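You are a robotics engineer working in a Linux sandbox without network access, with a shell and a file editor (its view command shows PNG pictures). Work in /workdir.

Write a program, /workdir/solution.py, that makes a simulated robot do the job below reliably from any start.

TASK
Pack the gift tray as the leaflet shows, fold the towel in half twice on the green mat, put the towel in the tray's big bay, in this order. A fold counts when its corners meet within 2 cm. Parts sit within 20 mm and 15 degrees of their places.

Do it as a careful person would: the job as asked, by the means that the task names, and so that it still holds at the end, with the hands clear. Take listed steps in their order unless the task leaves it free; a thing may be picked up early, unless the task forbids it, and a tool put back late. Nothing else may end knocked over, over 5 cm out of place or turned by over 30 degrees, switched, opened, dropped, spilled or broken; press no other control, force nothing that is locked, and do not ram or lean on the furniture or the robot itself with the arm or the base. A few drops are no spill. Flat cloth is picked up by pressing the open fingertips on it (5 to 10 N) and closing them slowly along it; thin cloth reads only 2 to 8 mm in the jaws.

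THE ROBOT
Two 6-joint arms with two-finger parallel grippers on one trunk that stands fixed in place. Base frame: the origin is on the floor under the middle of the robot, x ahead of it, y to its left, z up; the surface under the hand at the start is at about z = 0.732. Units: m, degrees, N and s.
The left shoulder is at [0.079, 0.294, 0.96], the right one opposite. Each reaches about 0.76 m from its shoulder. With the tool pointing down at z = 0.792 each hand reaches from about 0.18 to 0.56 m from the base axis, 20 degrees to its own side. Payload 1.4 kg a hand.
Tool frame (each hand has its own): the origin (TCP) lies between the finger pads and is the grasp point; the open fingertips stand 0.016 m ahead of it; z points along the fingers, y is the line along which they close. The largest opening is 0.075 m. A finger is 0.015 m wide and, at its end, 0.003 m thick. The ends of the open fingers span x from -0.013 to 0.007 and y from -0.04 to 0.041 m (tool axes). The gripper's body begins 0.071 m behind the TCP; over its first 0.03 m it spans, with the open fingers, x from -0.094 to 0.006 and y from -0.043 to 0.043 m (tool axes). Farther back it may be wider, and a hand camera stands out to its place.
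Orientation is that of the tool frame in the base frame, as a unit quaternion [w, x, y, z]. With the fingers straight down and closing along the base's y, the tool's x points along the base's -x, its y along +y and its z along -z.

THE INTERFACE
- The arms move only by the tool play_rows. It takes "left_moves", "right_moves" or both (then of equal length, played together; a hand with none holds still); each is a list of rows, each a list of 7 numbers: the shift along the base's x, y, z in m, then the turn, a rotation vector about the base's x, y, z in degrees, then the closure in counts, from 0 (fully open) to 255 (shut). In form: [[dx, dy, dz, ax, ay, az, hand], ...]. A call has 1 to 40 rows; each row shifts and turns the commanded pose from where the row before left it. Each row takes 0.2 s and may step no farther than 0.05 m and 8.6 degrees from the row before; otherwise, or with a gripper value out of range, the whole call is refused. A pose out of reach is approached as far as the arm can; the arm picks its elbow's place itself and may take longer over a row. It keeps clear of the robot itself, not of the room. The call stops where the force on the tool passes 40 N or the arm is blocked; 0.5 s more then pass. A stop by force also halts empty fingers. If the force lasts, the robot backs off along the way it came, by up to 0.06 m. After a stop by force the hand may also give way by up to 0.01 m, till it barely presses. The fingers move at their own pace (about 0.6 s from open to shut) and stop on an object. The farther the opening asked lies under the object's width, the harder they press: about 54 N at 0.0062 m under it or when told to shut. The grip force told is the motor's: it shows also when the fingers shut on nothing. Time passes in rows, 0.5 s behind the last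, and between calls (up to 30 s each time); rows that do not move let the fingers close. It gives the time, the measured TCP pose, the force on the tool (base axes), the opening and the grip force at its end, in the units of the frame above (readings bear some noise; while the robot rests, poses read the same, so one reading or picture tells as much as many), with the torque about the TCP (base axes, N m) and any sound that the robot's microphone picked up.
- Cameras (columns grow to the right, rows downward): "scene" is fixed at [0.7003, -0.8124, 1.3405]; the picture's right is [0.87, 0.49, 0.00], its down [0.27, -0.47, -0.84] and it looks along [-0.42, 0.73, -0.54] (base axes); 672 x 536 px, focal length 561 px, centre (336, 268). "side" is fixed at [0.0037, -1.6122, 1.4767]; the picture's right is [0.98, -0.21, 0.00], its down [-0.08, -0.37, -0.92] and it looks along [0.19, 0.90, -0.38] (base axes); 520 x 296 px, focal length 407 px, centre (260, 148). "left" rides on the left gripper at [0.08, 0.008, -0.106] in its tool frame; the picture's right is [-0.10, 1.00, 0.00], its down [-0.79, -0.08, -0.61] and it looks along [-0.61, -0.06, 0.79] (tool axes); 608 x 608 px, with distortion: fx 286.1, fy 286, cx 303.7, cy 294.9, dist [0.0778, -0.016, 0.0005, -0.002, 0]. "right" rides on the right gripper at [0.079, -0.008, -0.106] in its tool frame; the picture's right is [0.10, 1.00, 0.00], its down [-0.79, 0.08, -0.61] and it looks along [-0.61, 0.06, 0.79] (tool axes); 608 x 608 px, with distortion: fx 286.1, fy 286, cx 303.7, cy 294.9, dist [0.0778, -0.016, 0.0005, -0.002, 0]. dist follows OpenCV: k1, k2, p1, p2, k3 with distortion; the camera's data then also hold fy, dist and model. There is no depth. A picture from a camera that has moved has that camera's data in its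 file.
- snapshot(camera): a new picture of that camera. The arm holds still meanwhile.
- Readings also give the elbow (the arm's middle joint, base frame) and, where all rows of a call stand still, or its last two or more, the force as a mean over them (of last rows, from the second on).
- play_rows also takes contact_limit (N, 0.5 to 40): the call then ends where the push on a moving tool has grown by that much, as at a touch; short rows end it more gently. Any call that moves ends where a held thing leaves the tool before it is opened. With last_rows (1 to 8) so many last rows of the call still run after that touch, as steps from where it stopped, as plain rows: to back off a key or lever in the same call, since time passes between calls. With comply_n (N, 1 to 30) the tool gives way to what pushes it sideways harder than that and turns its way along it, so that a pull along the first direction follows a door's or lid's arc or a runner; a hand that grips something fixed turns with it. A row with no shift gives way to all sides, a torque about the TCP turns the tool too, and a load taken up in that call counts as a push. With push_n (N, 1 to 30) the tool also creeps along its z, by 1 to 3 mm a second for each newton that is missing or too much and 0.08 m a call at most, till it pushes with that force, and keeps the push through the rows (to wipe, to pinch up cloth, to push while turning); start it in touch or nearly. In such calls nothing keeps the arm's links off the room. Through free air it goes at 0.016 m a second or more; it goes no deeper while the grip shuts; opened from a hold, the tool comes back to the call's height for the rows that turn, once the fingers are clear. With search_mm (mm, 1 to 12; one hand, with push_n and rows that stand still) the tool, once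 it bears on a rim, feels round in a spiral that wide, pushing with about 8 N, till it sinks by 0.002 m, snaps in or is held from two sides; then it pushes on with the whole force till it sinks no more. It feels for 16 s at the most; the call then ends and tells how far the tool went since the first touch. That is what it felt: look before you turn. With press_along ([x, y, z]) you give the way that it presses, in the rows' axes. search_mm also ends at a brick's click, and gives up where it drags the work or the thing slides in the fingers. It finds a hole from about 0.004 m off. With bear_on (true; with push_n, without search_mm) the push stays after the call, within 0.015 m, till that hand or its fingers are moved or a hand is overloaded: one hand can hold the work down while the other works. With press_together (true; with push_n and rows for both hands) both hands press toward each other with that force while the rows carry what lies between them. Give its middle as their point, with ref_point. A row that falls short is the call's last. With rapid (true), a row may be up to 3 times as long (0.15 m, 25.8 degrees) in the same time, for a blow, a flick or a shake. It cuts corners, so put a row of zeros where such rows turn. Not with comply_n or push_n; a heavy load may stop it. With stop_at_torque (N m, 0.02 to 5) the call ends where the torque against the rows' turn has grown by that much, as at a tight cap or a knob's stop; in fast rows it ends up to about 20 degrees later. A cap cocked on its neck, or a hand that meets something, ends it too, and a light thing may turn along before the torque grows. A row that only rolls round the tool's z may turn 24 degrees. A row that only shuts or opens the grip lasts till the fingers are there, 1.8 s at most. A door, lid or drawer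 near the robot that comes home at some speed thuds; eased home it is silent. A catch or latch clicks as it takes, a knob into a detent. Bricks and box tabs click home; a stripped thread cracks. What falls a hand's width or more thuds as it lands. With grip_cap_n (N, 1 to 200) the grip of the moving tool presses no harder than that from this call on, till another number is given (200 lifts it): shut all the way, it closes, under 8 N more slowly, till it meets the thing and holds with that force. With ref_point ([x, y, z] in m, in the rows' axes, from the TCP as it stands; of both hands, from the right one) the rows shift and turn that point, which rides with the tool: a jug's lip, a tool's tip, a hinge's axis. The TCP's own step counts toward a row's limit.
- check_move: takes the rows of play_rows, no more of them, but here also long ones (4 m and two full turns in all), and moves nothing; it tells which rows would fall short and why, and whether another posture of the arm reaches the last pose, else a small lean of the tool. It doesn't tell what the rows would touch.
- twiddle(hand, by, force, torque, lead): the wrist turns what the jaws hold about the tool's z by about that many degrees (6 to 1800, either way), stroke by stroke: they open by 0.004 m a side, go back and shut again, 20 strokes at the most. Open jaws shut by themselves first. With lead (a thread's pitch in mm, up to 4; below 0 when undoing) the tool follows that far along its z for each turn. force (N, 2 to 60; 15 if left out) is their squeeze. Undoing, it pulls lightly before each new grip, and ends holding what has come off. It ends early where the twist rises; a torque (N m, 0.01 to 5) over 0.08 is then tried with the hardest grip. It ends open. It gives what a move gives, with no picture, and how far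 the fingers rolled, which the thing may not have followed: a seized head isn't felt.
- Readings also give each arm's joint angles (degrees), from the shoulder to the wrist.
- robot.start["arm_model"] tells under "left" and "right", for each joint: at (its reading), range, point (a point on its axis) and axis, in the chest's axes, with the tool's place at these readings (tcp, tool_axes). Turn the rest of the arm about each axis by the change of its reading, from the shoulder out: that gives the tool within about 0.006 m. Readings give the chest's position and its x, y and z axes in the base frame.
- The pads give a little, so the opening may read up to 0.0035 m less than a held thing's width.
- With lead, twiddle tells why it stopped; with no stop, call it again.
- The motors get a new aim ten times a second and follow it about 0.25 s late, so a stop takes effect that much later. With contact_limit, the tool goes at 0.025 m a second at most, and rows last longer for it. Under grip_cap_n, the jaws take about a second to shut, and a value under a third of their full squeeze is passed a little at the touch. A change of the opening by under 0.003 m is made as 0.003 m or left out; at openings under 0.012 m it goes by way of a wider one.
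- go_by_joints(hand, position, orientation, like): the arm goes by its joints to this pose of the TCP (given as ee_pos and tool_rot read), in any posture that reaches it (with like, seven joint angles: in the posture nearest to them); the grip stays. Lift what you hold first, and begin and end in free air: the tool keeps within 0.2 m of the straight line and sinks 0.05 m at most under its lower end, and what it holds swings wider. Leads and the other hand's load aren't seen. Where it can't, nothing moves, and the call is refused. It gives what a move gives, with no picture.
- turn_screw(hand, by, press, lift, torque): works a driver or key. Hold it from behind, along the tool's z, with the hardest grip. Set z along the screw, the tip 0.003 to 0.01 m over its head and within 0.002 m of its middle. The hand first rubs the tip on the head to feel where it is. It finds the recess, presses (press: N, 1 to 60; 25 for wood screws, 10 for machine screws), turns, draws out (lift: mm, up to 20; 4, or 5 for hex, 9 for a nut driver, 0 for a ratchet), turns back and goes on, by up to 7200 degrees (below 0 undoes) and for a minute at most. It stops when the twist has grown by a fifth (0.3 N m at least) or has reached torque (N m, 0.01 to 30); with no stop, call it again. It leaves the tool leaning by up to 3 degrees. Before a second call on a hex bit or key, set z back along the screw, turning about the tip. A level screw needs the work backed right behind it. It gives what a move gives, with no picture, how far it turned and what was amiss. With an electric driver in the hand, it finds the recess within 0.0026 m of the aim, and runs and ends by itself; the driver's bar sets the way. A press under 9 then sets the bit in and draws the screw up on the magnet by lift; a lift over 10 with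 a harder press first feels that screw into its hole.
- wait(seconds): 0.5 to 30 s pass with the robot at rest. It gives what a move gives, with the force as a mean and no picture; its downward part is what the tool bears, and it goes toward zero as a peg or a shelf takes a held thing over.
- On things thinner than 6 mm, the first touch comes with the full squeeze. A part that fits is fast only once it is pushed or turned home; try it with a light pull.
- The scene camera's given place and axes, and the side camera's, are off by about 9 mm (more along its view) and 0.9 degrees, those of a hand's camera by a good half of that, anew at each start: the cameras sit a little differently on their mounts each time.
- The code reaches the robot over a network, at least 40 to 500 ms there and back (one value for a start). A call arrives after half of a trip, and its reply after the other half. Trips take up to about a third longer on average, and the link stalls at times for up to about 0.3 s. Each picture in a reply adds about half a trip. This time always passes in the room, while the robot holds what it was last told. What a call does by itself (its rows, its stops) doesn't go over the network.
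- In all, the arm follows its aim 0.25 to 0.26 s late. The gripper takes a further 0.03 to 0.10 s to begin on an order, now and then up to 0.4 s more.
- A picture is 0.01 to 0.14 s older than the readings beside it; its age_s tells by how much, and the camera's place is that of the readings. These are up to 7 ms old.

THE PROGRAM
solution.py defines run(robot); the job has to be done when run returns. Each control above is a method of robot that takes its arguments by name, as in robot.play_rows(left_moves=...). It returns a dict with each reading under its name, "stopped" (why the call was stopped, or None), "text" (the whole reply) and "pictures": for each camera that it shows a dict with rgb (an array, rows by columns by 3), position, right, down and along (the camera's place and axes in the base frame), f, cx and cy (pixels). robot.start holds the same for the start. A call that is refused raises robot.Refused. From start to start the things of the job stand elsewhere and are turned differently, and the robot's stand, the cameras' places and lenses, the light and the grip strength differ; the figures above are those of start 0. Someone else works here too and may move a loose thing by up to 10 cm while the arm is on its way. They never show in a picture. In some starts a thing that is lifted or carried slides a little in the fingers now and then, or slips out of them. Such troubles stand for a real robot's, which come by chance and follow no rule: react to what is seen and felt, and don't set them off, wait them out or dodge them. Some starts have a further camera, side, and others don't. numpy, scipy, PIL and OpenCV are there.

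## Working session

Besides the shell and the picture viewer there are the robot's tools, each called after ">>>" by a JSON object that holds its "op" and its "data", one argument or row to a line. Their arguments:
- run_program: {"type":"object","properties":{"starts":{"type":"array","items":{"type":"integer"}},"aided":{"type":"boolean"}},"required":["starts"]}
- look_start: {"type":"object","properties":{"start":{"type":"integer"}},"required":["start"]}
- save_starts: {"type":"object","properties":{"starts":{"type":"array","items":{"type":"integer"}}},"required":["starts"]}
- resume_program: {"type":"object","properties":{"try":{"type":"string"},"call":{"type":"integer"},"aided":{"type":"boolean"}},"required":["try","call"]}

Start 0 reads:
t: 0.0
left_ee_pos: [0.347, 0.1886, 0.9485]
left_tool_rot: [0.0, 0.001, 1.0, 0.003]
left_contact_force: [-1.0, 0.4, -0.6]
left_wrist_torque: [-0.02, -0.03, 0.01]
left_gripper_width: 0.075
left_grasp_force: 0.1
left_joint angles: [18.7, 17.2, 0.0, 91.8, 71.0, 90.3, 18.6]
left_elbow: [0.153, 0.268, 1.212]
right_ee_pos: [0.3575, -0.1667, 0.9486]
right_tool_rot: [0.002, -0.001, 1.0, 0.003]
right_contact_force: [0.1, -0.3, -0.3]
right_wrist_torque: [0.0, -0.03, 0.01]
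right_gripper_width: 0.075
right_grasp_force: 0.0
right_joint angles: [21.2, 20.9, 0.0, 86.9, 72.0, 89.8, 21.2]
right_elbow: [0.1659, -0.2591, 1.207]
chest position: [-0.0002, 0.0001, 0.9602]
chest axes: [[1.0, -0.0004, 0.0], [0.0004, 1.0, 0.0], [0.0, 0.0, 1.0]]
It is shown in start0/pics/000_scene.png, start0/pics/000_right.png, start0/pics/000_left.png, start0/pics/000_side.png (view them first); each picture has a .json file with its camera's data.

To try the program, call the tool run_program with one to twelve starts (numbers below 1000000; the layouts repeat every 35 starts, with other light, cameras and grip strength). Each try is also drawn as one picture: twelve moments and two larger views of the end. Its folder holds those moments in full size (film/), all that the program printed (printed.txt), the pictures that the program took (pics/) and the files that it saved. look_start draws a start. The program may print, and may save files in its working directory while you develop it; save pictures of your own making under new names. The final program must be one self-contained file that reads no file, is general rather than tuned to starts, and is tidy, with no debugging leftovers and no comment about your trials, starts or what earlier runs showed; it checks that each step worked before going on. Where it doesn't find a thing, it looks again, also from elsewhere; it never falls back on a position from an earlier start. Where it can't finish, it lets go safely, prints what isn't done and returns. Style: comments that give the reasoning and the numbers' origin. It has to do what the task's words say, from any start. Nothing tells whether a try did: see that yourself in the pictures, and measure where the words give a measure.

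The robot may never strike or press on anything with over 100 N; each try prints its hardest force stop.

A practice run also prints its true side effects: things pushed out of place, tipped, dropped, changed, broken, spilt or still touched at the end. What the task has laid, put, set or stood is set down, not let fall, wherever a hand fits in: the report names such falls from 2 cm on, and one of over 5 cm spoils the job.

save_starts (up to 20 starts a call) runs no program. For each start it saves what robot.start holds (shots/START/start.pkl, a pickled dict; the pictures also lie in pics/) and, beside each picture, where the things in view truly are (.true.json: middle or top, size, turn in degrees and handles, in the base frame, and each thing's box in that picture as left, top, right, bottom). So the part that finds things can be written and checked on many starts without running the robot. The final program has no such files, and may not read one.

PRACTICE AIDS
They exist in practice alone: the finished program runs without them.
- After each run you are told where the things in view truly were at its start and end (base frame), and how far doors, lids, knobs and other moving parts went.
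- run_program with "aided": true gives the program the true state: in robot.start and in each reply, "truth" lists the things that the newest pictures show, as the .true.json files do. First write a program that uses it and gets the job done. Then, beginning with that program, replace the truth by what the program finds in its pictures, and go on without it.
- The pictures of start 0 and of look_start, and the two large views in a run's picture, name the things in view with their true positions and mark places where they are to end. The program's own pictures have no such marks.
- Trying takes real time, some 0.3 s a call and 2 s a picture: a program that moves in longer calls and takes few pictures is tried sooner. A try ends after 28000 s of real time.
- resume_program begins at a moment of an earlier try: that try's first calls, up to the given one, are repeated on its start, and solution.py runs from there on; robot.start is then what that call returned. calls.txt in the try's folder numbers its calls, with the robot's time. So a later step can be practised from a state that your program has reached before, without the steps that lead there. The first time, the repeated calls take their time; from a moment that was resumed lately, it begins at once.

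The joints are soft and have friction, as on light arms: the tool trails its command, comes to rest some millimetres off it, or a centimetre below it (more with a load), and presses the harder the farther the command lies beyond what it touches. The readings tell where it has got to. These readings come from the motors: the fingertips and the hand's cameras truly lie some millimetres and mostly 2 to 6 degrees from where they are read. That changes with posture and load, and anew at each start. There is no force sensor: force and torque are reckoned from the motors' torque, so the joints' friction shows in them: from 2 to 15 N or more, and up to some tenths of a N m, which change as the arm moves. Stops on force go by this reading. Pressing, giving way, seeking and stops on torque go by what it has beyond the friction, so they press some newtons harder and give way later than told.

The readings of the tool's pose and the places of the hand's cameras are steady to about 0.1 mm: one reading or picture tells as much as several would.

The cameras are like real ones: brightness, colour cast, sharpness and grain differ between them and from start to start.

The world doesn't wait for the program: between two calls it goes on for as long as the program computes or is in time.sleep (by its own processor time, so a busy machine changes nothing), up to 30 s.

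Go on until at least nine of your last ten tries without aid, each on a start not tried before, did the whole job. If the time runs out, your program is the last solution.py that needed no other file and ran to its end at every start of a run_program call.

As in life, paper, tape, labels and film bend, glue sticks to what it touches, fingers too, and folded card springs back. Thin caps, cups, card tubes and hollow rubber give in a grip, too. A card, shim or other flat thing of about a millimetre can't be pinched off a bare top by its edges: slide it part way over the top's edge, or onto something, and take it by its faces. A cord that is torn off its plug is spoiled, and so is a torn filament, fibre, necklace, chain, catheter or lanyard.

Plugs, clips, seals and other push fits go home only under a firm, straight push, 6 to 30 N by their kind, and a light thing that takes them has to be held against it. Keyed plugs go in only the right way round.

```bash
cd /workdir; ls -laR . | head -50; cat start0/pics/*.json; nproc; free -g; python3 -c "import cv2, numpy, scipy; print(cv2.__version__, numpy.__version__, scipy.__version__)"
```

```text
.:
total 16
drwxr-xr-x  4 agent agent 4096 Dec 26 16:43 .
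drwxr-xr-x 22 root  root  4096 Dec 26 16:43 ..
drwxr-xr-x  2 agent agent 4096 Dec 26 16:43 pics
drwxr-xr-x  3 agent agent 4096 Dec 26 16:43 start0

./pics:
total 8
drwxr-xr-x 2 agent agent 4096 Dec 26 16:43 .
drwxr-xr-x 4 agent agent 4096 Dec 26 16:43 ..

./start0:
total 12
drwxr-xr-x 3 agent agent 4096 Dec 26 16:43 .
drwxr-xr-x 4 agent agent 4096 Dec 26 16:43 ..
drwxr-xr-x 2 agent agent 4096 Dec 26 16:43 pics

./start0/pics:
total 1816
drwxr-xr-x 2 agent agent   4096 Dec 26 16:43 .
drwxr-xr-x 3 agent agent   4096 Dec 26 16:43 ..
-rw-r--r-- 1 agent agent    274 Jan  1  1970 000_left.json
-rw-r--r-- 1 agent agent 548369 Jan  1  1970 000_left.png
-rw-r--r-- 1 agent agent    276 Jan  1  1970 000_right.json
-rw-r--r-- 1 agent agent 513505 Jan  1  1970 000_right.png
-rw-r--r-- 1 agent agent    196 Jan  1  1970 000_scene.json
-rw-r--r-- 1 agent agent 557481 Jan  1  1970 000_scene.png
-rw-r--r-- 1 agent agent    199 Jan  1  1970 000_side.json
-rw-r--r-- 1 agent agent 206300 Jan  1  1970 000_side.png
{"position": [0.268, 0.1965, 1.0551], "right": [0.1001, 0.995, 0.0044], "down": [0.7865, -0.0818, 0.6121], "along": [0.6094, -0.0578, -0.7908], "f": 286.1, "cx": 303.7, "cy": 294.9, "fy": 286.0, "dist": [0.0778, -0.016, 0.0005, -0.002, 0], "model": "radial", "age_s": 0.042}{"position": [0.2771, -0.1739, 1.0548], "right": [-0.0975, 0.9952, 0.0051], "down": [0.7851, 0.0737, 0.6149], "along": [0.6116, 0.0639, -0.7886], "f": 286.1, "cx": 303.7, "cy": 294.9, "fy": 286.0, "dist": [0.0778, -0.016, 0.0005, -0.002, 0], "model": "radial", "age_s": 0.036}{"position": [0.7003, -0.8124, 1.3405], "right": [0.8694, 0.4941, 0.0], "down": [0.2653, -0.4667, -0.8437], "along": [-0.4169, 0.7335, -0.5369], "f": 561.0, "cx": 336.0, "cy": 268.0, "age_s": 0.1}{"position": [0.0037, -1.6122, 1.4767], "right":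 [0.9779, -0.2091, 0.0], "down": [-0.0798, -0.3735, -0.9242], "along": [0.1932, 0.9038, -0.3819], "f": 406.6, "cx": 260.0, "cy": 148.0, "age_s": 0.063}2
               total        used        free      shared  buff/cache   available
Mem:               3           0           3           0           0           3
Swap:              0           0           0
4.12.0 2.3.5 1.16.1
```

View /workdir/start0/pics/000_scene.png

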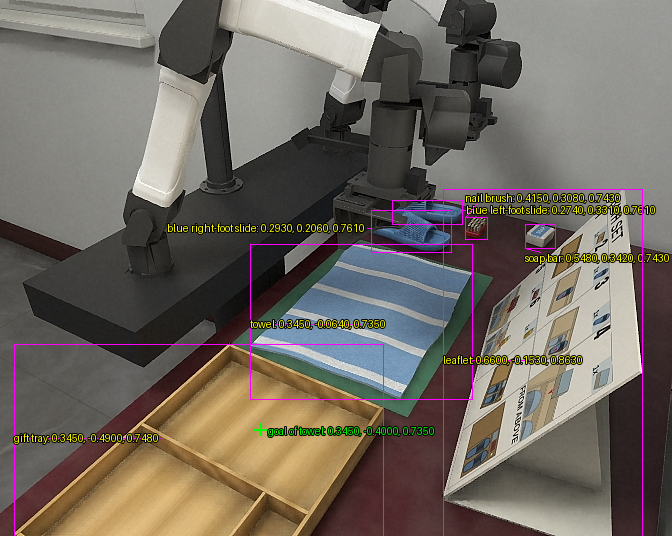

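View /workdir/start0/pics/000_right.png

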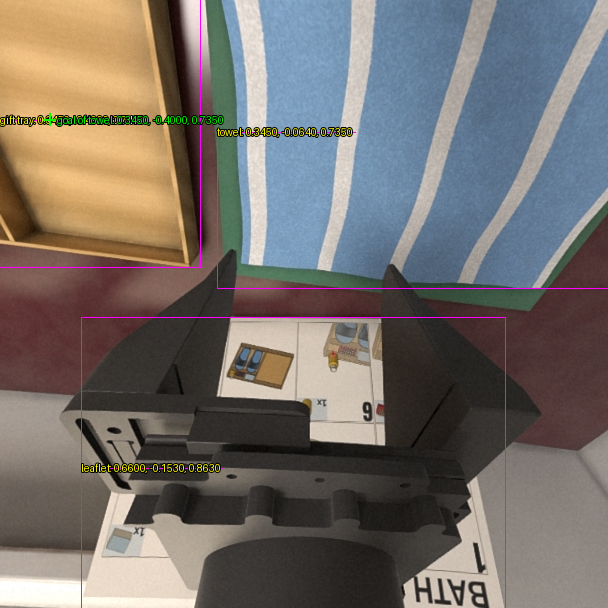

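View /workdir/start0/pics/000_left.png

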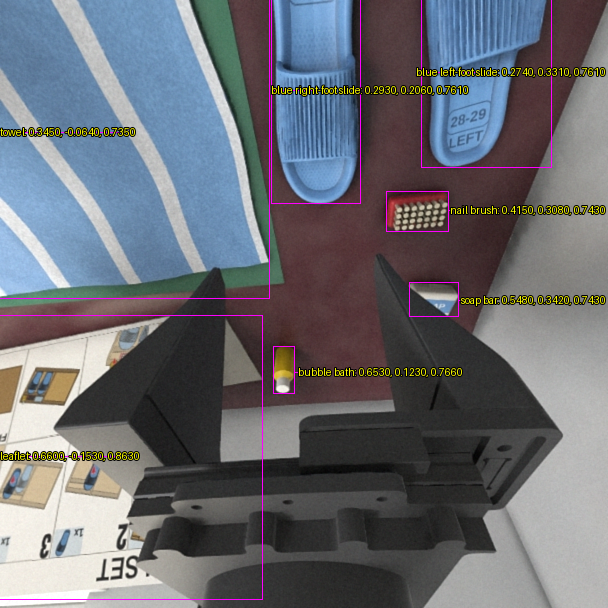

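View /workdir/start0/pics/000_side.png

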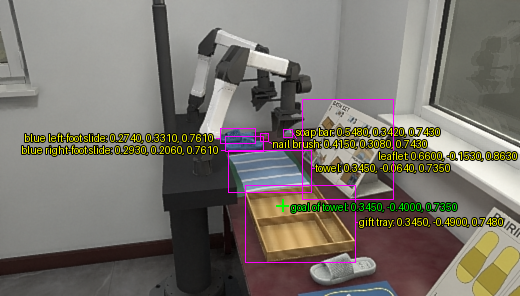

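>>> {"op": "save_starts", "data": {
  "starts": [0,1,2,3,4,5,6,7,8,9,10,11,12,13,14,15,16,17,18,19]
}}

```text
shots/0: start.pkl, pics/000_scene.true.json, pics/000_right.true.json, pics/000_left.true.json, pics/000_side.true.json
shots/1: start.pkl, pics/000_scene.true.json, pics/000_right.true.json, pics/000_left.true.json, pics/000_side.true.json
shots/2: start.pkl, pics/000_scene.true.json, pics/000_right.true.json, pics/000_left.true.json, pics/000_side.true.json
shots/3: start.pkl, pics/000_scene.true.json, pics/000_right.true.json, pics/000_left.true.json, pics/000_side.true.json
shots/4: start.pkl, pics/000_scene.true.json, pics/000_right.true.json, pics/000_left.true.json, pics/000_side.true.json
shots/5: start.pkl, pics/000_scene.true.json, pics/000_right.true.json, pics/000_left.true.json, pics/000_side.true.json
shots/6: start.pkl, pics/000_scene.true.json, pics/000_right.true.json, pics/000_left.true.json, pics/000_side.true.json
shots/7: start.pkl, pics/000_scene.true.json, pics/000_right.true.json, pics/000_left.true.json, pics/000_side.true.json
shots/8: start.pkl, pics/000_scene.true.json, pics/000_right.true.json, pics/000_left.true.json, pics/000_side.true.json
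shots/9: start.pkl, pics/000_scene.true.json, pics/000_right.true.json, pics/000_left.true.json, pics/000_side.true.json
shots/10: start.pkl, pics/000_scene.true.json, pics/000_right.true.json, pics/000_left.true.json, pics/000_side.true.json
shots/11: start.pkl, pics/000_scene.true.json, pics/000_right.true.json, pics/000_left.true.json, pics/000_side.true.json
shots/12: start.pkl, pics/000_scene.true.json, pics/000_right.true.json, pics/000_left.true.json, pics/000_side.true.json
shots/13: start.pkl, pics/000_scene.true.json, pics/000_right.true.json, pics/000_left.true.json, pics/000_side.true.json
shots/14: start.pkl, pics/000_scene.true.json, pics/000_right.true.json, pics/000_left.true.json, pics/000_side.true.json
shots/15: start.pkl, pics/000_scene.true.json, pics/000_right.true.json, pics/000_left.true.json, pics/000_side.true.json
shots/16: start.pkl, pics/000_scene.true.json, pics/000_right.true.json, pics/000_left.true.json, pics/000_side.true.json
shots/17: start.pkl, pics/000_scene.true.json, pics/000_right.true.json, pics/000_left.true.json, pics/000_side.true.json
shots/18: start.pkl, pics/000_scene.true.json, pics/000_right.true.json, pics/000_left.true.json, pics/000_side.true.json
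shots/19: start.pkl, pics/000_scene.true.json, pics/000_right.true.json, pics/000_left.true.json, pics/000_side.true.json
```

```bash
cd /workdir; ls shots/0/pics; cat shots/0/pics/*.true.json; python3 -c "
import pickle
d=pickle.load(open('shots/0/start.pkl','rb'))
for k,v in d.items():
    if k=='pictures':
        for c,p in v.items(): print(c,{a:(b if a!='rgb' else b.shape) for a,b in p.items()})
    else: print(k,repr(v))
"
```

```text
000_left.json
000_left.png
000_left.true.json
000_right.json
000_right.png
000_right.true.json
000_scene.json
000_scene.png
000_scene.true.json
000_side.json
000_side.png
000_side.true.json
{"time_s": 0.0, "things": [{"name": "blue left-foot slide", "centre": [0.274, 0.331, 0.761], "size": [0.075, 0.189, 0.062], "yaw": 97.0, "tilt": 0, "foot_top_z": [0.73, 0.792], "box": [421, -24, 551, 167]}, {"name": "blue right-foot slide", "centre": [0.293, 0.206, 0.761], "size": [0.075, 0.189, 0.062], "yaw": -92.0, "tilt": 0, "foot_top_z": [0.73, 0.792], "box": [271, -19, 360, 203]}, {"name": "soap bar", "centre": [0.548, 0.342, 0.743], "size": [0.06, 0.042, 0.026], "yaw": 80.0, "tilt": 0, "foot_top_z": [0.73, 0.756], "box": [409, 282, 458, 316]}, {"name": "nail brush", "centre": [0.415, 0.308, 0.743], "size": [0.06, 0.034, 0.026], "yaw": -90.0, "tilt": 0, "foot_top_z": [0.73, 0.756], "box": [386, 191, 448, 231]}, {"name": "bubble bath", "centre": [0.653, 0.123, 0.766], "size": [0.032, 0.032, 0.073], "yaw": -3.0, "tilt": 0, "foot_top_z": [0.73, 0.803], "box": [273, 346, 294, 393]}, {"name": "towel", "centre": [0.345, -0.064, 0.735], "corners": [[0.22, -0.267, 0.735], [0.482, -0.251, 0.736], [0.464, 0.131, 0.735], [0.202, 0.115, 0.735]], "top_z": 0.737, "own_corners": [[0.22, -0.267, 0.735], [0.482, -0.251, 0.736], [0.464, 0.131, 0.735], [0.202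, 0.115, 0.735]], "lies_open": 1.0, "box": [-21, -29, 269, 298]}, {"name": "green mat", "top": [0.345, -0.065, 0.732], "size": [0.42, 0.32], "yaw": -90.0}, {"name": "tray's big bay", "top": [0.345, -0.4, 0.735], "size": [0.176, 0.256], "yaw": -90.0}, {"name": "leaflet", "centre": [0.66, -0.153, 0.863], "size": [0.42, 0.193, 0.265], "yaw": -82.0, "tilt": 0, "foot_top_z": [0.73, 0.995], "box": [-22, 315, 262, 599]}, {"name": "gift tray", "centre": [0.345, -0.49, 0.748], "size": [0.37, 0.27, 0.036], "yaw": -90.0, "tilt": 0, "foot_top_z": [0.73, 0.766]}]}{"time_s": 0.0, "things": [{"name": "blue left-foot slide", "centre": [0.274, 0.331, 0.761], "size": [0.075, 0.189, 0.062], "yaw": 97.0, "tilt": 0, "foot_top_z": [0.73, 0.792]}, {"name": "blue right-foot slide", "centre": [0.293, 0.206, 0.761], "size": [0.075, 0.189, 0.062], "yaw": -92.0, "tilt": 0, "foot_top_z": [0.73, 0.792]}, {"name": "soap bar", "centre": [0.548, 0.342, 0.743], "size": [0.06, 0.042, 0.026], "yaw": 80.0, "tilt": 0, "foot_top_z": [0.73, 0.756]}, {"name": "nail brush", "centre": [0.415, 0.308, 0.743], "size": [0.06, 0.034, 0.026], "yaw": -90.0, "tilt": 0, "foot_top_z": [0.73, 0.756]}, {"name": "bubble bath", "centre": [0.653, 0.123, 0.766], "size": [0.032, 0.032, 0.073], "yaw": -3.0, "tilt": 0, "foot_top_z": [0.73, 0.803]}, {"name": "towel", "centre": [0.345, -0.064, 0.735], "corners": [[0.22, -0.267, 0.735], [0.482, -0.251, 0.736], [0.464, 0.131, 0.735], [0.202, 0.115, 0.735]], "top_z": 0.737, "own_corners": [[0.22, -0.267, 0.735], [0.482, -0.251, 0.736], [0.464, 0.131, 0.735], [0.202, 0.115, 0.735]], "lies_open": 1.0, "box": [217, -26, 624, 288]}, {"name": "green mat", "top": [0.345, -0.065, 0.732], "size": [0.42, 0.32], "yaw": -90.0}, {"name": "tray's big bay", "top": [0.345, -0.4, 0.735], "size": [0.176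, 0.256], "yaw": -90.0}, {"name": "leaflet", "centre": [0.66, -0.153, 0.863], "size": [0.42, 0.193, 0.265], "yaw": -82.0, "tilt": 0, "foot_top_z": [0.73, 0.995], "box": [81, 317, 505, 616]}, {"name": "gift tray", "centre": [0.345, -0.49, 0.748], "size": [0.37, 0.27, 0.036], "yaw": -90.0, "tilt": 0, "foot_top_z": [0.73, 0.766], "box": [-21, -29, 200, 267]}]}{"time_s": 0.0, "things": [{"name": "blue left-foot slide", "centre": [0.274, 0.331, 0.761], "size": [0.075, 0.189, 0.062], "yaw": 97.0, "tilt": 0, "foot_top_z": [0.73, 0.792], "box": [392, 200, 462, 224]}, {"name": "blue right-foot slide", "centre": [0.293, 0.206, 0.761], "size": [0.075, 0.189, 0.062], "yaw": -92.0, "tilt": 0, "foot_top_z": [0.73, 0.792], "box": [371, 210, 451, 252]}, {"name": "soap bar", "centre": [0.548, 0.342, 0.743], "size": [0.06, 0.042, 0.026], "yaw": 80.0, "tilt": 0, "foot_top_z": [0.73, 0.756], "box": [525, 224, 555, 248]}, {"name": "nail brush", "centre": [0.415, 0.308, 0.743], "size": [0.06, 0.034, 0.026], "yaw": -90.0, "tilt": 0, "foot_top_z": [0.73, 0.756], "box": [465, 217, 487, 239]}, {"name": "bubble bath", "centre": [0.653, 0.123, 0.766], "size": [0.032, 0.032, 0.073], "yaw": -3.0, "tilt": 0, "foot_top_z": [0.73, 0.803]}, {"name": "towel", "centre": [0.345, -0.064, 0.735], "corners": [[0.22, -0.267, 0.735], [0.482, -0.251, 0.736], [0.464, 0.131, 0.735], [0.202, 0.115, 0.735]], "top_z": 0.737, "own_corners": [[0.22, -0.267, 0.735], [0.482, -0.251, 0.736], [0.464, 0.131, 0.735], [0.202, 0.115, 0.735]], "lies_open": 1.0, "box": [250, 244, 472, 399]}, {"name": "green mat", "top": [0.345, -0.065, 0.732], "size": [0.42, 0.32], "yaw": -90.0}, {"name": "tray's big bay", "top": [0.345, -0.4, 0.735], "size": [0.176, 0.256], "yaw": -90.0}, {"name": "leaflet", "centre": [0.66, -0.153, 0.863], "size":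 [0.42, 0.193, 0.265], "yaw": -82.0, "tilt": 0, "foot_top_z": [0.73, 0.995], "box": [443, 189, 642, 536]}, {"name": "gift tray", "centre": [0.345, -0.49, 0.748], "size": [0.37, 0.27, 0.036], "yaw": -90.0, "tilt": 0, "foot_top_z": [0.73, 0.766], "box": [14, 344, 383, 536]}]}{"time_s": 0.0, "things": [{"name": "blue left-foot slide", "centre": [0.274, 0.331, 0.761], "size": [0.075, 0.189, 0.062], "yaw": 97.0, "tilt": 0, "foot_top_z": [0.73, 0.792], "box": [220, 128, 255, 143]}, {"name": "blue right-foot slide", "centre": [0.293, 0.206, 0.761], "size": [0.075, 0.189, 0.062], "yaw": -92.0, "tilt": 0, "foot_top_z": [0.73, 0.792], "box": [225, 136, 263, 151]}, {"name": "soap bar", "centre": [0.548, 0.342, 0.743], "size": [0.06, 0.042, 0.026], "yaw": 80.0, "tilt": 0, "foot_top_z": [0.73, 0.756], "box": [283, 129, 292, 137]}, {"name": "nail brush", "centre": [0.415, 0.308, 0.743], "size": [0.06, 0.034, 0.026], "yaw": -90.0, "tilt": 0, "foot_top_z": [0.73, 0.756], "box": [260, 133, 268, 141]}, {"name": "bubble bath", "centre": [0.653, 0.123, 0.766], "size": [0.032, 0.032, 0.073], "yaw": -3.0, "tilt": 0, "foot_top_z": [0.73, 0.803]}, {"name": "towel", "centre": [0.345, -0.064, 0.735], "corners": [[0.22, -0.267, 0.735], [0.482, -0.251, 0.736], [0.464, 0.131, 0.735], [0.202, 0.115, 0.735]], "top_z": 0.737, "own_corners": [[0.22, -0.267, 0.735], [0.482, -0.251, 0.736], [0.464, 0.131, 0.735], [0.202, 0.115, 0.735]], "lies_open": 1.0, "box": [228, 150, 311, 192]}, {"name": "green mat", "top": [0.345, -0.065, 0.732], "size": [0.42, 0.32], "yaw": -90.0}, {"name": "tray's big bay", "top": [0.345, -0.4, 0.735], "size": [0.176, 0.256], "yaw": -90.0}, {"name": "leaflet", "centre": [0.66, -0.153, 0.863], "size": [0.42, 0.193, 0.265], "yaw": -82.0, "tilt": 0, "foot_top_z": [0.73, 0.995], "box":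 [302, 99, 393, 199]}, {"name": "gift tray", "centre": [0.345, -0.49, 0.748], "size": [0.37, 0.27, 0.036], "yaw": -90.0, "tilt": 0, "foot_top_z": [0.73, 0.766], "box": [245, 185, 355, 262]}]}stopped None
text 't: 0.0\nleft_ee_pos: [0.347, 0.1886, 0.9485]\nleft_tool_rot: [0.0, 0.001, 1.0, 0.003]\nleft_contact_force: [-1.0, 0.4, -0.6]\nleft_wrist_torque: [-0.02, -0.03, 0.01]\nleft_gripper_width: 0.075\nleft_grasp_force: 0.1\nleft_joint angles: [18.7, 17.2, 0.0, 91.8, 71.0, 90.3, 18.6]\nleft_elbow: [0.153, 0.268, 1.212]\nright_ee_pos: [0.3575, -0.1667, 0.9486]\nright_tool_rot: [0.002, -0.001, 1.0, 0.003]\nright_contact_force: [0.1, -0.3, -0.3]\nright_wrist_torque: [0.0, -0.03, 0.01]\nright_gripper_width: 0.075\nright_grasp_force: 0.0\nright_joint angles: [21.2, 20.9, 0.0, 86.9, 72.0, 89.8, 21.2]\nright_elbow: [0.1659, -0.2591, 1.207]\nchest position: [-0.0002, 0.0001, 0.9602]\nchest axes: [[1.0, -0.0004, 0.0], [0.0004, 1.0, 0.0], [0.0, 0.0, 1.0]]'
t 0.0
left_ee_pos [0.347, 0.1886, 0.9485]
left_tool_rot [0.0, 0.001, 1.0, 0.003]
left_contact_force [-1.0, 0.4, -0.6]
left_wrist_torque [-0.02, -0.03, 0.01]
left_gripper_width 0.075
left_grasp_force 0.1
left_joint angles [18.7, 17.2, 0.0, 91.8, 71.0, 90.3, 18.6]
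left_elbow [0.153, 0.268, 1.212]
right_ee_pos [0.3575, -0.1667, 0.9486]
right_tool_rot [0.002, -0.001, 1.0, 0.003]
right_contact_force [0.1, -0.3, -0.3]
right_wrist_torque [0.0, -0.03, 0.01]
right_gripper_width 0.075
right_grasp_force 0.0
right_joint angles [21.2, 20.9, 0.0, 86.9, 72.0, 89.8, 21.2]
right_elbow [0.1659, -0.2591, 1.207]
chest position [-0.0002, 0.0001, 0.9602]
chest axes [[1.0, -0.0004, 0.0], [0.0004, 1.0, 0.0], [0.0, 0.0, 1.0]]
scene {'position': array([ 0.7003, -0.8124,  1.3405]), 'right': array([0.8694, 0.4941, 0.    ]), 'down': array([ 0.2653, -0.4667, -0.8437]), 'along': array([-0.4169,  0.7335, -0.5369]), 'f': 561.0, 'cx': 336.0, 'cy': 268.0, 'age_s': 0.1, 'rgb': (536, 672, 3)}
right {'position': array([ 0.2771, -0.1739,  1.0548]), 'right': array([-0.0975,  0.9952,  0.0051]), 'down': array([0.7851, 0.0737, 0.6149]), 'along': array([ 0.6116,  0.0639, -0.7886]), 'f': 286.1, 'cx': 303.7, 'cy': 294.9, 'fy': 286.0, 'dist': array([ 0.0778, -0.016 ,  0.0005, -0.002 ,  0.    ]), 'model': 'radial', 'age_s': 0.036, 'rgb': (608, 608, 3)}
left {'position': array([0.268 , 0.1965, 1.0551]), 'right': array([0.1001, 0.995 , 0.0044]), 'down': array([ 0.7865, -0.0818,  0.6121]), 'along': array([ 0.6094, -0.0578, -0.7908]), 'f': 286.1, 'cx': 303.7, 'cy': 294.9, 'fy': 286.0, 'dist': array([ 0.0778, -0.016 ,  0.0005, -0.002 ,  0.    ]), 'model': 'radial', 'age_s': 0.042, 'rgb': (608, 608, 3)}
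side {'position': array([ 0.0037, -1.6122,  1.4767]), 'right': array([ 0.9779, -0.2091,  0.    ]), 'down': array([-0.0798, -0.3735, -0.9242]), 'along': array([ 0.1932,  0.9038, -0.3819]), 'f': 406.6, 'cx': 260.0, 'cy': 148.0, 'age_s': 0.063, 'rgb': (296, 520, 3)}
arm_model {'left': {'at': [18.72, 17.25, 0.0, 91.8, 71.0, 90.27, 18.64], 'range': [[-148.0, 173.0], [-88.0, 118.0], [0.0, 0.0], [2.0, 175.0], [-88.0, 88.0], [2.0, 178.0], [-118.0, 118.0]], 'point': [[0.06, 0.3, -0.0409], [0.0789, 0.2936, 0.0], [0.0789, 0.2936, 0.0], [0.1531, 0.2684, 0.2521], [0.391, 0.1878, 0.2289], [0.4283, 0.1752, 0.1548], [0.3909, 0.1881, 0.1196]], 'axis': [[0.0, 0.0, -1.0], [0.3209, 0.9471, 0.0], [0.0, 0.0, 0.0], [0.3209, 0.9471, 0.0], [0.3209, 0.9471, 0.0], [0.9471, -0.3209, -0.0009], [-0.0006, -0.0048, 1.0]], 'slides': [False, False, False, False, False, False, False], 'tcp': [0.347, 0.1887, -0.0115], 'tool_axes': [[-1.0, 0.0013, -0.0006], [0.0013, 1.0, 0.0048], [0.0006, 0.0048, -1.0]]}, 'right': {'at': [21.24, 20.88, 0.0, 86.85, 71.99, 89.76, 21.17], 'range': [[-148.0, 173.0], [-88.0, 118.0], [0.0, 0.0], [2.0, 175.0], [-88.0, 88.0], [2.0, 178.0], [-118.0, 118.0]], 'point': [[0.06, -0.3, -0.0409], [0.0786, -0.2927, 0.0], [0.0786, -0.2927, 0.0], [0.1663, -0.2586, 0.2467], [0.4009, -0.1674, 0.2292], [0.438, -0.153, 0.1553], [0.4013, -0.1671, 0.1199]], 'axis': [[0.0, 0.0, 1.0], [-0.3624, 0.932, 0.0], [0.0, 0.0, 0.0], [-0.3624, 0.932, 0.0], [-0.3624, 0.932, 0.0], [-0.932, -0.3623, -0.0048], [0.0029, 0.0057, -1.0]], 'slides': [False, False, False, False, False, False, False], 'tcp': [0.3577, -0.1665, -0.0113], 'tool_axes': [[-1.0, -0.0014, -0.0029], [-0.0014, 1.0, 0.0057], [0.0029, 0.0057, -1.0]]}}
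```

>>> {"op": "save_starts", "data": {
  "starts": [20,21,22,23,24,25,26,27,28,29,30,31,32,33,34,35,36,37,38,39]
}}

```text
shots/20: start.pkl, pics/000_scene.true.json, pics/000_right.true.json, pics/000_left.true.json, pics/000_side.true.json
shots/21: start.pkl, pics/000_scene.true.json, pics/000_right.true.json, pics/000_left.true.json, pics/000_side.true.json
shots/22: start.pkl, pics/000_scene.true.json, pics/000_right.true.json, pics/000_left.true.json, pics/000_side.true.json
shots/23: start.pkl, pics/000_scene.true.json, pics/000_right.true.json, pics/000_left.true.json, pics/000_side.true.json
shots/24: start.pkl, pics/000_scene.true.json, pics/000_right.true.json, pics/000_left.true.json, pics/000_side.true.json
shots/25: start.pkl, pics/000_scene.true.json, pics/000_right.true.json, pics/000_left.true.json, pics/000_side.true.json
shots/26: start.pkl, pics/000_scene.true.json, pics/000_right.true.json, pics/000_left.true.json, pics/000_side.true.json
shots/27: start.pkl, pics/000_scene.true.json, pics/000_right.true.json, pics/000_left.true.json, pics/000_side.true.json
shots/28: start.pkl, pics/000_scene.true.json, pics/000_right.true.json, pics/000_left.true.json, pics/000_side.true.json
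shots/29: start.pkl, pics/000_scene.true.json, pics/000_right.true.json, pics/000_left.true.json, pics/000_side.true.json
shots/30: start.pkl, pics/000_scene.true.json, pics/000_right.true.json, pics/000_left.true.json, pics/000_side.true.json
shots/31: start.pkl, pics/000_scene.true.json, pics/000_right.true.json, pics/000_left.true.json, pics/000_side.true.json
shots/32: start.pkl, pics/000_scene.true.json, pics/000_right.true.json, pics/000_left.true.json, pics/000_side.true.json
shots/33: start.pkl, pics/000_scene.true.json, pics/000_right.true.json, pics/000_left.true.json, pics/000_side.true.json
shots/34: start.pkl, pics/000_scene.true.json, pics/000_right.true.json, pics/000_left.true.json, pics/000_side.true.json
shots/35: start.pkl, pics/000_scene.true.json, pics/000_right.true.json, pics/000_left.true.json, pics/000_side.true.json
shots/36: start.pkl, pics/000_scene.true.json, pics/000_right.true.json, pics/000_left.true.json, pics/000_side.true.json
shots/37: start.pkl, pics/000_scene.true.json, pics/000_right.true.json, pics/000_left.true.json, pics/000_side.true.json
shots/38: start.pkl, pics/000_scene.true.json, pics/000_right.true.json, pics/000_left.true.json, pics/000_side.true.json
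shots/39: start.pkl, pics/000_scene.true.json, pics/000_right.true.json, pics/000_left.true.json, pics/000_side.true.json
```

```bash
cd /workdir; cat > tools_list.py <<'E'
import json,glob,pickle,sys,os
for s in range(40):
    if not os.path.exists(f'shots/{s}'): continue
    d=pickle.load(open(f'shots/{s}/start.pkl','rb'))
    T=json.load(open(f'shots/{s}/pics/000_scene.true.json'))['things']
    print('==',s,list(d['pictures']),d['left_ee_pos'],d['right_ee_pos'],d['chest position'], d['pictures']['scene']['position'])
    for t in T:
        print('    ',t['name'],t.get('centre',t.get('top')),t.get('size'),t.get('yaw'),t.get('corners',''))
E
python3 tools_list.py | head -150
```

```text
== 0 ['scene', 'right', 'left', 'side'] [0.347, 0.1886, 0.9485] [0.3575, -0.1667, 0.9486] [-0.0002, 0.0001, 0.9602] [ 0.7003 -0.8124  1.3405]
     blue left-foot slide [0.274, 0.331, 0.761] [0.075, 0.189, 0.062] 97.0 
     blue right-foot slide [0.293, 0.206, 0.761] [0.075, 0.189, 0.062] -92.0 
     soap bar [0.548, 0.342, 0.743] [0.06, 0.042, 0.026] 80.0 
     nail brush [0.415, 0.308, 0.743] [0.06, 0.034, 0.026] -90.0 
     bubble bath [0.653, 0.123, 0.766] [0.032, 0.032, 0.073] -3.0 
     towel [0.345, -0.064, 0.735] None None [[0.22, -0.267, 0.735], [0.482, -0.251, 0.736], [0.464, 0.131, 0.735], [0.202, 0.115, 0.735]]
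     green mat [0.345, -0.065, 0.732] [0.42, 0.32] -90.0 
     tray's big bay [0.345, -0.4, 0.735] [0.176, 0.256] -90.0 
     leaflet [0.66, -0.153, 0.863] [0.42, 0.193, 0.265] -82.0 
     gift tray [0.345, -0.49, 0.748] [0.37, 0.27, 0.036] -90.0 
== 1 ['scene', 'right', 'left', 'side'] [0.2555, 0.0942, 1.0105] [0.3611, -0.1575, 0.9486] [0.0002, -0.0001, 0.96] [ 0.0247 -0.0064  1.4766]
     blue left-foot slide [0.313, 0.315, 0.761] [0.075, 0.189, 0.062] -104.0 
     blue right-foot slide [0.316, 0.193, 0.761] [0.075, 0.189, 0.062] -96.0 
     soap bar [0.708, 0.071, 0.743] [0.06, 0.042, 0.026] -62.0 
     nail brush [0.464, 0.221, 0.743] [0.06, 0.034, 0.026] 149.0 
     bubble bath [0.557, 0.224, 0.766] [0.032, 0.032, 0.073] -27.0 
     towel [0.395, -0.064, 0.735] None None [[0.27, -0.267, 0.735], [0.532, -0.251, 0.736], [0.514, 0.131, 0.735], [0.252, 0.115, 0.735]]
     green mat [0.395, -0.065, 0.732] [0.42, 0.32] -90.0 
     tray's big bay [0.395, -0.4, 0.735] [0.176, 0.256] -90.0 
     gift tray [0.395, -0.49, 0.748] [0.37, 0.27, 0.036] -90.0 
     leaflet [0.718, -0.291, 0.863] [0.42, 0.193, 0.265] -101.0 
== 2 ['scene', 'right', 'left', 'side'] [0.2943, 0.1583, 0.9781] [0.2628, -0.0712, 0.9959] [0.0001, 0.0001, 0.96] [ 0.6961 -1.0016  1.6375]
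     blue left-foot slide [0.411, 0.398, 0.761] [0.075, 0.189, 0.062] -91.0 
     blue right-foot slide [0.313, 0.289, 0.761] [0.075, 0.189, 0.062] 97.0 
     soap bar [0.608, 0.268, 0.743] [0.06, 0.042, 0.026] -153.0 
     nail brush [0.447, 0.243, 0.743] [0.06, 0.034, 0.026] -88.0 
     bubble bath [0.596, 0.179, 0.766] [0.032, 0.032, 0.073] -93.0 
     towel [0.395, -0.014, 0.735] None None [[0.27, -0.217, 0.735], [0.532, -0.201, 0.736], [0.514, 0.181, 0.735], [0.252, 0.165, 0.735]]
     green mat [0.395, -0.015, 0.732] [0.42, 0.32] -90.0 
     tray's big bay [0.395, -0.35, 0.735] [0.176, 0.256] -90.0 
== 3 ['scene', 'right', 'left', 'side'] [0.1596, 0.5452, 0.9483] [0.2702, 0.0359, 0.9481] [-0.0, 0.0, 0.9601] [ 0.7821 -0.4846  1.4378]
     blue left-foot slide [0.287, 0.516, 0.761] [0.075, 0.189, 0.062] 84.0 
     blue right-foot slide [0.262, 0.394, 0.761] [0.075, 0.189, 0.062] -97.0 
     soap bar [0.451, 0.461, 0.743] [0.06, 0.042, 0.026] -72.0 
     nail brush [0.482, 0.544, 0.743] [0.06, 0.034, 0.026] 82.0 
     bubble bath [0.586, 0.332, 0.766] [0.032, 0.032, 0.073] 44.0 
     towel [0.345, 0.136, 0.735] None None [[0.22, -0.067, 0.735], [0.482, -0.051, 0.736], [0.464, 0.331, 0.735], [0.202, 0.315, 0.735]]
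     green mat [0.345, 0.135, 0.732] [0.42, 0.32] -90.0 
     tray's big bay [0.345, -0.2, 0.735] [0.176, 0.256] -90.0 
     gift tray [0.345, -0.29, 0.748] [0.37, 0.27, 0.036] -90.0 
     leaflet [0.669, 0.038, 0.863] [0.42, 0.193, 0.265] -99.0 
== 4 ['scene', 'right', 'left', 'side'] [0.2565, 0.0906, 1.0154] [0.2977, -0.1513, 0.9875] [0.0, 0.0002, 0.96] [ 0.0462 -1.0857  1.5571]
     blue left-foot slide [0.392, 0.329, 0.761] [0.075, 0.189, 0.062] 77.0 
     blue right-foot slide [0.318, 0.208, 0.761] [0.075, 0.189, 0.062] -89.0 
     soap bar [0.667, 0.294, 0.743] [0.06, 0.042, 0.026] -77.0 
     nail brush [0.513, 0.198, 0.743] [0.06, 0.034, 0.026] 87.0 
     bubble bath [0.663, 0.132, 0.766] [0.032, 0.032, 0.073] -45.0 
     towel [0.395, -0.064, 0.735] None None [[0.27, -0.267, 0.735], [0.532, -0.251, 0.736], [0.514, 0.131, 0.735], [0.252, 0.115, 0.735]]
     green mat [0.395, -0.065, 0.732] [0.42, 0.32] -90.0 
     tray's big bay [0.395, -0.4, 0.735] [0.176, 0.256] -90.0 
     gift tray [0.395, -0.49, 0.748] [0.37, 0.27, 0.036] -90.0 
== 5 ['scene', 'right', 'left', 'side'] [0.2896, 0.2666, 1.0031] [0.2719, -0.0182, 0.9485] [0.0001, 0.0001, 0.96] [ 0.5526 -0.69    1.4076]
     blue left-foot slide [0.434, 0.485, 0.761] [0.075, 0.189, 0.062] 65.0 
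     blue right-foot slide [0.355, 0.348, 0.761] [0.075, 0.189, 0.062] -92.0 
     soap bar [0.64, 0.414, 0.743] [0.06, 0.042, 0.026] 170.0 
     nail brush [0.671, 0.498, 0.743] [0.06, 0.034, 0.026] 59.0 
     bubble bath [0.566, 0.337, 0.766] [0.032, 0.032, 0.073] -60.0 
     towel [0.445, 0.086, 0.735] None None [[0.32, -0.117, 0.735], [0.582, -0.101, 0.736], [0.564, 0.281, 0.735], [0.302, 0.265, 0.735]]
     green mat [0.445, 0.085, 0.732] [0.42, 0.32] -90.0 
     tray's big bay [0.445, -0.25, 0.735] [0.176, 0.256] -90.0 
     gift tray [0.445, -0.34, 0.748] [0.37, 0.27, 0.036] -90.0 
== 6 ['scene', 'right', 'left', 'side'] [0.3232, 0.2255, 0.9848] [0.314, -0.1057, 0.9486] [0.0001, 0.0001, 0.9601] [ 0.6637 -0.6554  1.5149]
     blue left-foot slide [0.432, 0.399, 0.761] [0.075, 0.189, 0.062] 94.0 
     blue right-foot slide [0.309, 0.284, 0.761] [0.075, 0.189, 0.062] -97.0 
     soap bar [0.583, 0.154, 0.744] [0.06, 0.042, 0.026] 169.0 
     nail brush [0.677, 0.275, 0.743] [0.06, 0.034, 0.026] 91.0 
     bubble bath [0.585, 0.3, 0.766] [0.032, 0.032, 0.073] 97.0 
     towel [0.395, -0.014, 0.735] None None [[0.27, -0.217, 0.735], [0.532, -0.201, 0.736], [0.514, 0.181, 0.735], [0.252, 0.165, 0.735]]
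     green mat [0.395, -0.015, 0.732] [0.42, 0.32] -90.0 
     tray's big bay [0.395, -0.35, 0.735] [0.176, 0.256] -90.0 
     gift tray [0.395, -0.44, 0.748] [0.37, 0.27, 0.036] -90.0 
     leaflet [0.696, -0.231, 0.863] [0.42, 0.193, 0.265] -96.0 
== 7 ['scene', 'right', 'left', 'side'] [0.3402, 0.199, 0.948] [0.268, -0.0537, 0.9821] [0.0, 0.0001, 0.9598] [ 0.6029 -0.7108  1.4497]
     blue left-foot slide [0.39, 0.355, 0.761] [0.075, 0.189, 0.062] 88.0 
     blue right-foot slide [0.369, 0.239, 0.761] [0.075, 0.189, 0.062] -93.0 
     soap bar [0.673, 0.227, 0.743] [0.06, 0.042, 0.026] 135.0 
     nail brush [0.395, 0.442, 0.743] [0.06, 0.034, 0.026] 90.0 
     bubble bath [0.683, 0.145, 0.766] [0.032, 0.032, 0.073] 74.0 
     towel [0.445, -0.014, 0.735] None None [[0.32, -0.217, 0.735], [0.582, -0.201, 0.736], [0.564, 0.181, 0.735], [0.302, 0.165, 0.735]]
     green mat [0.445, -0.015, 0.732] [0.42, 0.32] -90.0 
     tray's big bay [0.445, -0.35, 0.735] [0.176, 0.256] -90.0 
== 8 ['scene', 'right', 'left', 'side'] [0.2812, 0.1823, 1.0159] [0.2496, -0.1081, 1.0152] [-0.0, 0.0002, 0.9598] [ 0.7045 -0.633   1.5177]
     blue left-foot slide [0.284, 0.321, 0.761] [0.075, 0.189, 0.062] 87.0 
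     blue right-foot slide [0.272, 0.201, 0.761] [0.075, 0.189, 0.062] -81.0 
     soap bar [0.454, 0.225, 0.743] [0.06, 0.042, 0.026] -102.0 
     nail brush [0.459, 0.33, 0.743] [0.06, 0.034, 0.026] 126.0 
     bubble bath [0.559, 0.279, 0.766] [0.032, 0.032, 0.073] -118.0 
     towel [0.345, -0.064, 0.735] None None [[0.22, -0.267, 0.735], [0.482, -0.251, 0.736], [0.464, 0.131, 0.735], [0.202, 0.115, 0.735]]
     green mat [0.345, -0.065, 0.732] [0.42, 0.32] -90.0 
     tray's big bay [0.345, -0.4, 0.735] [0.176, 0.256] -90.0 
     leaflet [0.652, -0.179, 0.863] [0.42, 0.193, 0.265] -94.0 
== 9 ['scene', 'right', 'left', 'side'] [0.3434, 0.1964, 0.948] [0.2698, -0.0443, 0.9481] [0.0, 0.0, 0.9602] [ 0.6563 -0.6221  1.598 ]
     blue left-foot slide [0.371, 0.404, 0.761] [0.075, 0.189, 0.062] -113.0 
     blue right-foot slide [0.363, 0.267, 0.761] [0.075, 0.189, 0.062] -85.0 
     soap bar [0.67, 0.422, 0.743] [0.06, 0.042, 0.026] 80.0 
     nail brush [0.64, 0.337, 0.743] [0.06, 0.034, 0.026] 75.0 
     bubble bath [0.56, 0.221, 0.766] [0.032, 0.032, 0.073] -112.0 
     towel [0.395, -0.014, 0.735] None None [[0.27, -0.217, 0.735], [0.532, -0.201, 0.736], [0.514, 0.181, 0.735], [0.252, 0.165, 0.735]]
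     green mat [0.395, -0.015, 0.732] [0.42, 0.32] -90.0 
     tray's big bay [0.395, -0.35, 0.735] [0.176, 0.256] -90.0 
== 10 ['scene', 'right', 'left', 'side'] [0.3361, 0.2086, 0.9483] [0.2569, -0.0946, 0.9971] [-0.0001, 0.0, 0.96] [ 0.6706 -0.7489  1.451 ]
     blue left-foot slide [0.286, 0.369, 0.761] [0.075, 0.189, 0.062] -124.0 
     blue right-foot slide [0.329, 0.203, 0.761] [0.075, 0.189, 0.062] -86.0 
     soap bar [0.615, 0.219, 0.743] [0.06, 0.042, 0.026] -51.0 
     nail brush [0.439, 0.337, 0.743] [0.06, 0.034, 0.026] 28.0 
     bubble bath [0.596, 0.344, 0.766] [0.032, 0.032, 0.073] 105.0 
     towel [0.395, -0.064, 0.735] None None [[0.27, -0.267, 0.735], [0.532, -0.251, 0.736], [0.514, 0.131, 0.735], [0.252, 0.115, 0.735]]
     green mat [0.395, -0.065, 0.732] [0.42, 0.32] -90.0 
     tray's big bay [0.395, -0.4, 0.735] [0.176, 0.256] -90.0 
== 11 ['scene', 'right', 'left', 'side'] [0.3298, 0.2182, 0.9487] [0.2722, -0.0121, 0.9484] [0.0002, 0.0, 0.9602] [ 0.6798 -0.6194  1.4527]
     blue left-foot slide [0.257, 0.421, 0.761] [0.075, 0.189, 0.062] 81.0 
     blue right-foot slide [0.264, 0.292, 0.761] [0.075, 0.189, 0.062] -89.0 
     soap bar [0.614, 0.186, 0.743] [0.06, 0.042, 0.026] -132.0 
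     nail brush [0.473, 0.488, 0.743] [0.06, 0.034, 0.026] 85.0 
     bubble bath [0.472, 0.283, 0.766] [0.032, 0.032, 0.073] 113.0 
     towel [0.345, 0.036, 0.735] None None [[0.22, -0.167, 0.735], [0.482, -0.151, 0.736], [0.464, 0.231, 0.735], [0.202, 0.215, 0.735]]
     green mat [0.345, 0.035, 0.732] [0.42, 0.32] -90.0 
     tray's big bay [0.345, -0.3, 0.735] [0.176, 0.256] -90.0 
     leaflet [0.634, -0.143, 0.863] [0.42, 0.193, 0.265] -97.0 
     gift tray [0.345, -0.39, 0.748] [0.37, 0.27, 0.036] -90.0 
== 12 ['scene', 'right', 'left', 'side'] [0.2773, 0.3163, 0.9764] [0.2718, 0.0278, 0.9485] [0.0001, -0.0003, 0.9601] [ 0.211  -0.6631  1.3597]
     blue left-foot slide [0.348, 0.516, 0.761] [0.075, 0.189, 0.062] 93.0 
     blue right-foot slide [0.324, 0.412, 0.761] [0.075, 0.189, 0.062] -93.0 
     soap bar [0.616, 0.398, 0.743] [0.06, 0.042, 0.026] 55.0 
     nail brush [0.633, 0.548, 0.743] [0.06, 0.034, 0.026] -110.0 
     bubble bath [0.354, 0.597, 0.766] [0.032, 0.032, 0.073] 131.0 
     towel [0.395, 0.136, 0.735] None None [[0.27, -0.067, 0.735], [0.532, -0.051, 0.736], [0.514, 0.331, 0.735], [0.252, 0.315, 0.735]]
     green mat [0.395, 0.135, 0.732] [0.42, 0.32] -90.0 
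     tray's big bay [0.395, -0.2, 0.735] [0.176, 0.256] -90.0 
     gift tray [0.395, -0.29, 0.748] [0.37, 0.27, 0.036] -90.0 
== 13 ['scene', 'right', 'left', 'side'] [0.3439, 0.2447, 0.948] [0.2712, -0.034, 0.9916] [0.0, -0.0002, 0.9599] [ 0.0866 -1.0257  1.5932]
     blue left-foot slide [0.348, 0.428, 0.761] [0.075, 0.189, 0.062] 99.0 
     blue right-foot slide [0.445, 0.277, 0.761] [0.075, 0.189, 0.062] 92.0 
     soap bar [0.665, 0.28, 0.743] [0.06, 0.042, 0.026] 174.0 
     nail brush [0.561, 0.407, 0.743] [0.06, 0.034, 0.026] 43.0 
     bubble bath [0.644, 0.413, 0.766] [0.032, 0.032, 0.073] -140.0 
     towel [0.445, -0.014, 0.735] None None [[0.32, -0.217, 0.735], [0.582, -0.2, 0.736], [0.564, 0.181, 0.735], [0.302, 0.165, 0.735]]
     green mat [0.445, -0.015, 0.732] [0.42, 0.32] -90.0 
     tray's big bay [0.445, -0.35, 0.735] [0.176, 0.256] -90.0 
== 14 ['scene', 'right', 'left', 'side'] [0.319, 0.2321, 1.0161] [0.2623, -0.0731, 0.976] [-0.0001, 0.0001, 0.9599] [ 0.1892 -0.7271  1.4084]
     blue left-foot slide [0.45, 0.398, 0.761] [0.075, 0.189, 0.062] 83.0 
     blue right-foot slide [0.417, 0.263, 0.761] [0.075, 0.189, 0.062] -91.0 
     soap bar [0.721, 0.227, 0.743] [0.06, 0.042, 0.026] -22.0 
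     nail brush [0.627, 0.359, 0.743] [0.06, 0.034, 0.026] 144.0 
     bubble bath [0.574, 0.293, 0.766] [0.032, 0.032, 0.073] 179.0 
     towel [0.445, -0.014, 0.735] None None [[0.32, -0.217, 0.735], [0.582, -0.201, 0.736], [0.564, 0.181, 0.735], [0.302, 0.165, 0.735]]
     green mat [0.445, -0.015, 0.732] [0.42, 0.32] -90.0 
     tray's big bay [0.445, -0.35, 0.735] [0.176, 0.256] -90.0 
== 15 ['scene', 'right', 'left', 'side'] [0.3845, 0.2501, 0.9476] [0.2672, -0.0539, 0.9489] [0.0, 0.0, 0.9599] [ 0.0554 -1.405   1.7509]Traceback (most recent call last):
  File "/workdir/tools_list.py", line 8, in <module>
    print('    ',t['name'],t.get('centre',t.get('top')),t.get('size'),t.get('yaw'),t.get('corners',''))
    ~~~~~^^^^^^^^^^^^^^^^^^^^^^^^^^^^^^^^^^^^^^^^^^^^^^^^^^^^^^^^^^^^^^^^^^^^^^^^^^^^^^^^^^^^^^^^^^^^^^
BrokenPipeError: [Errno 32] Broken pipe
```

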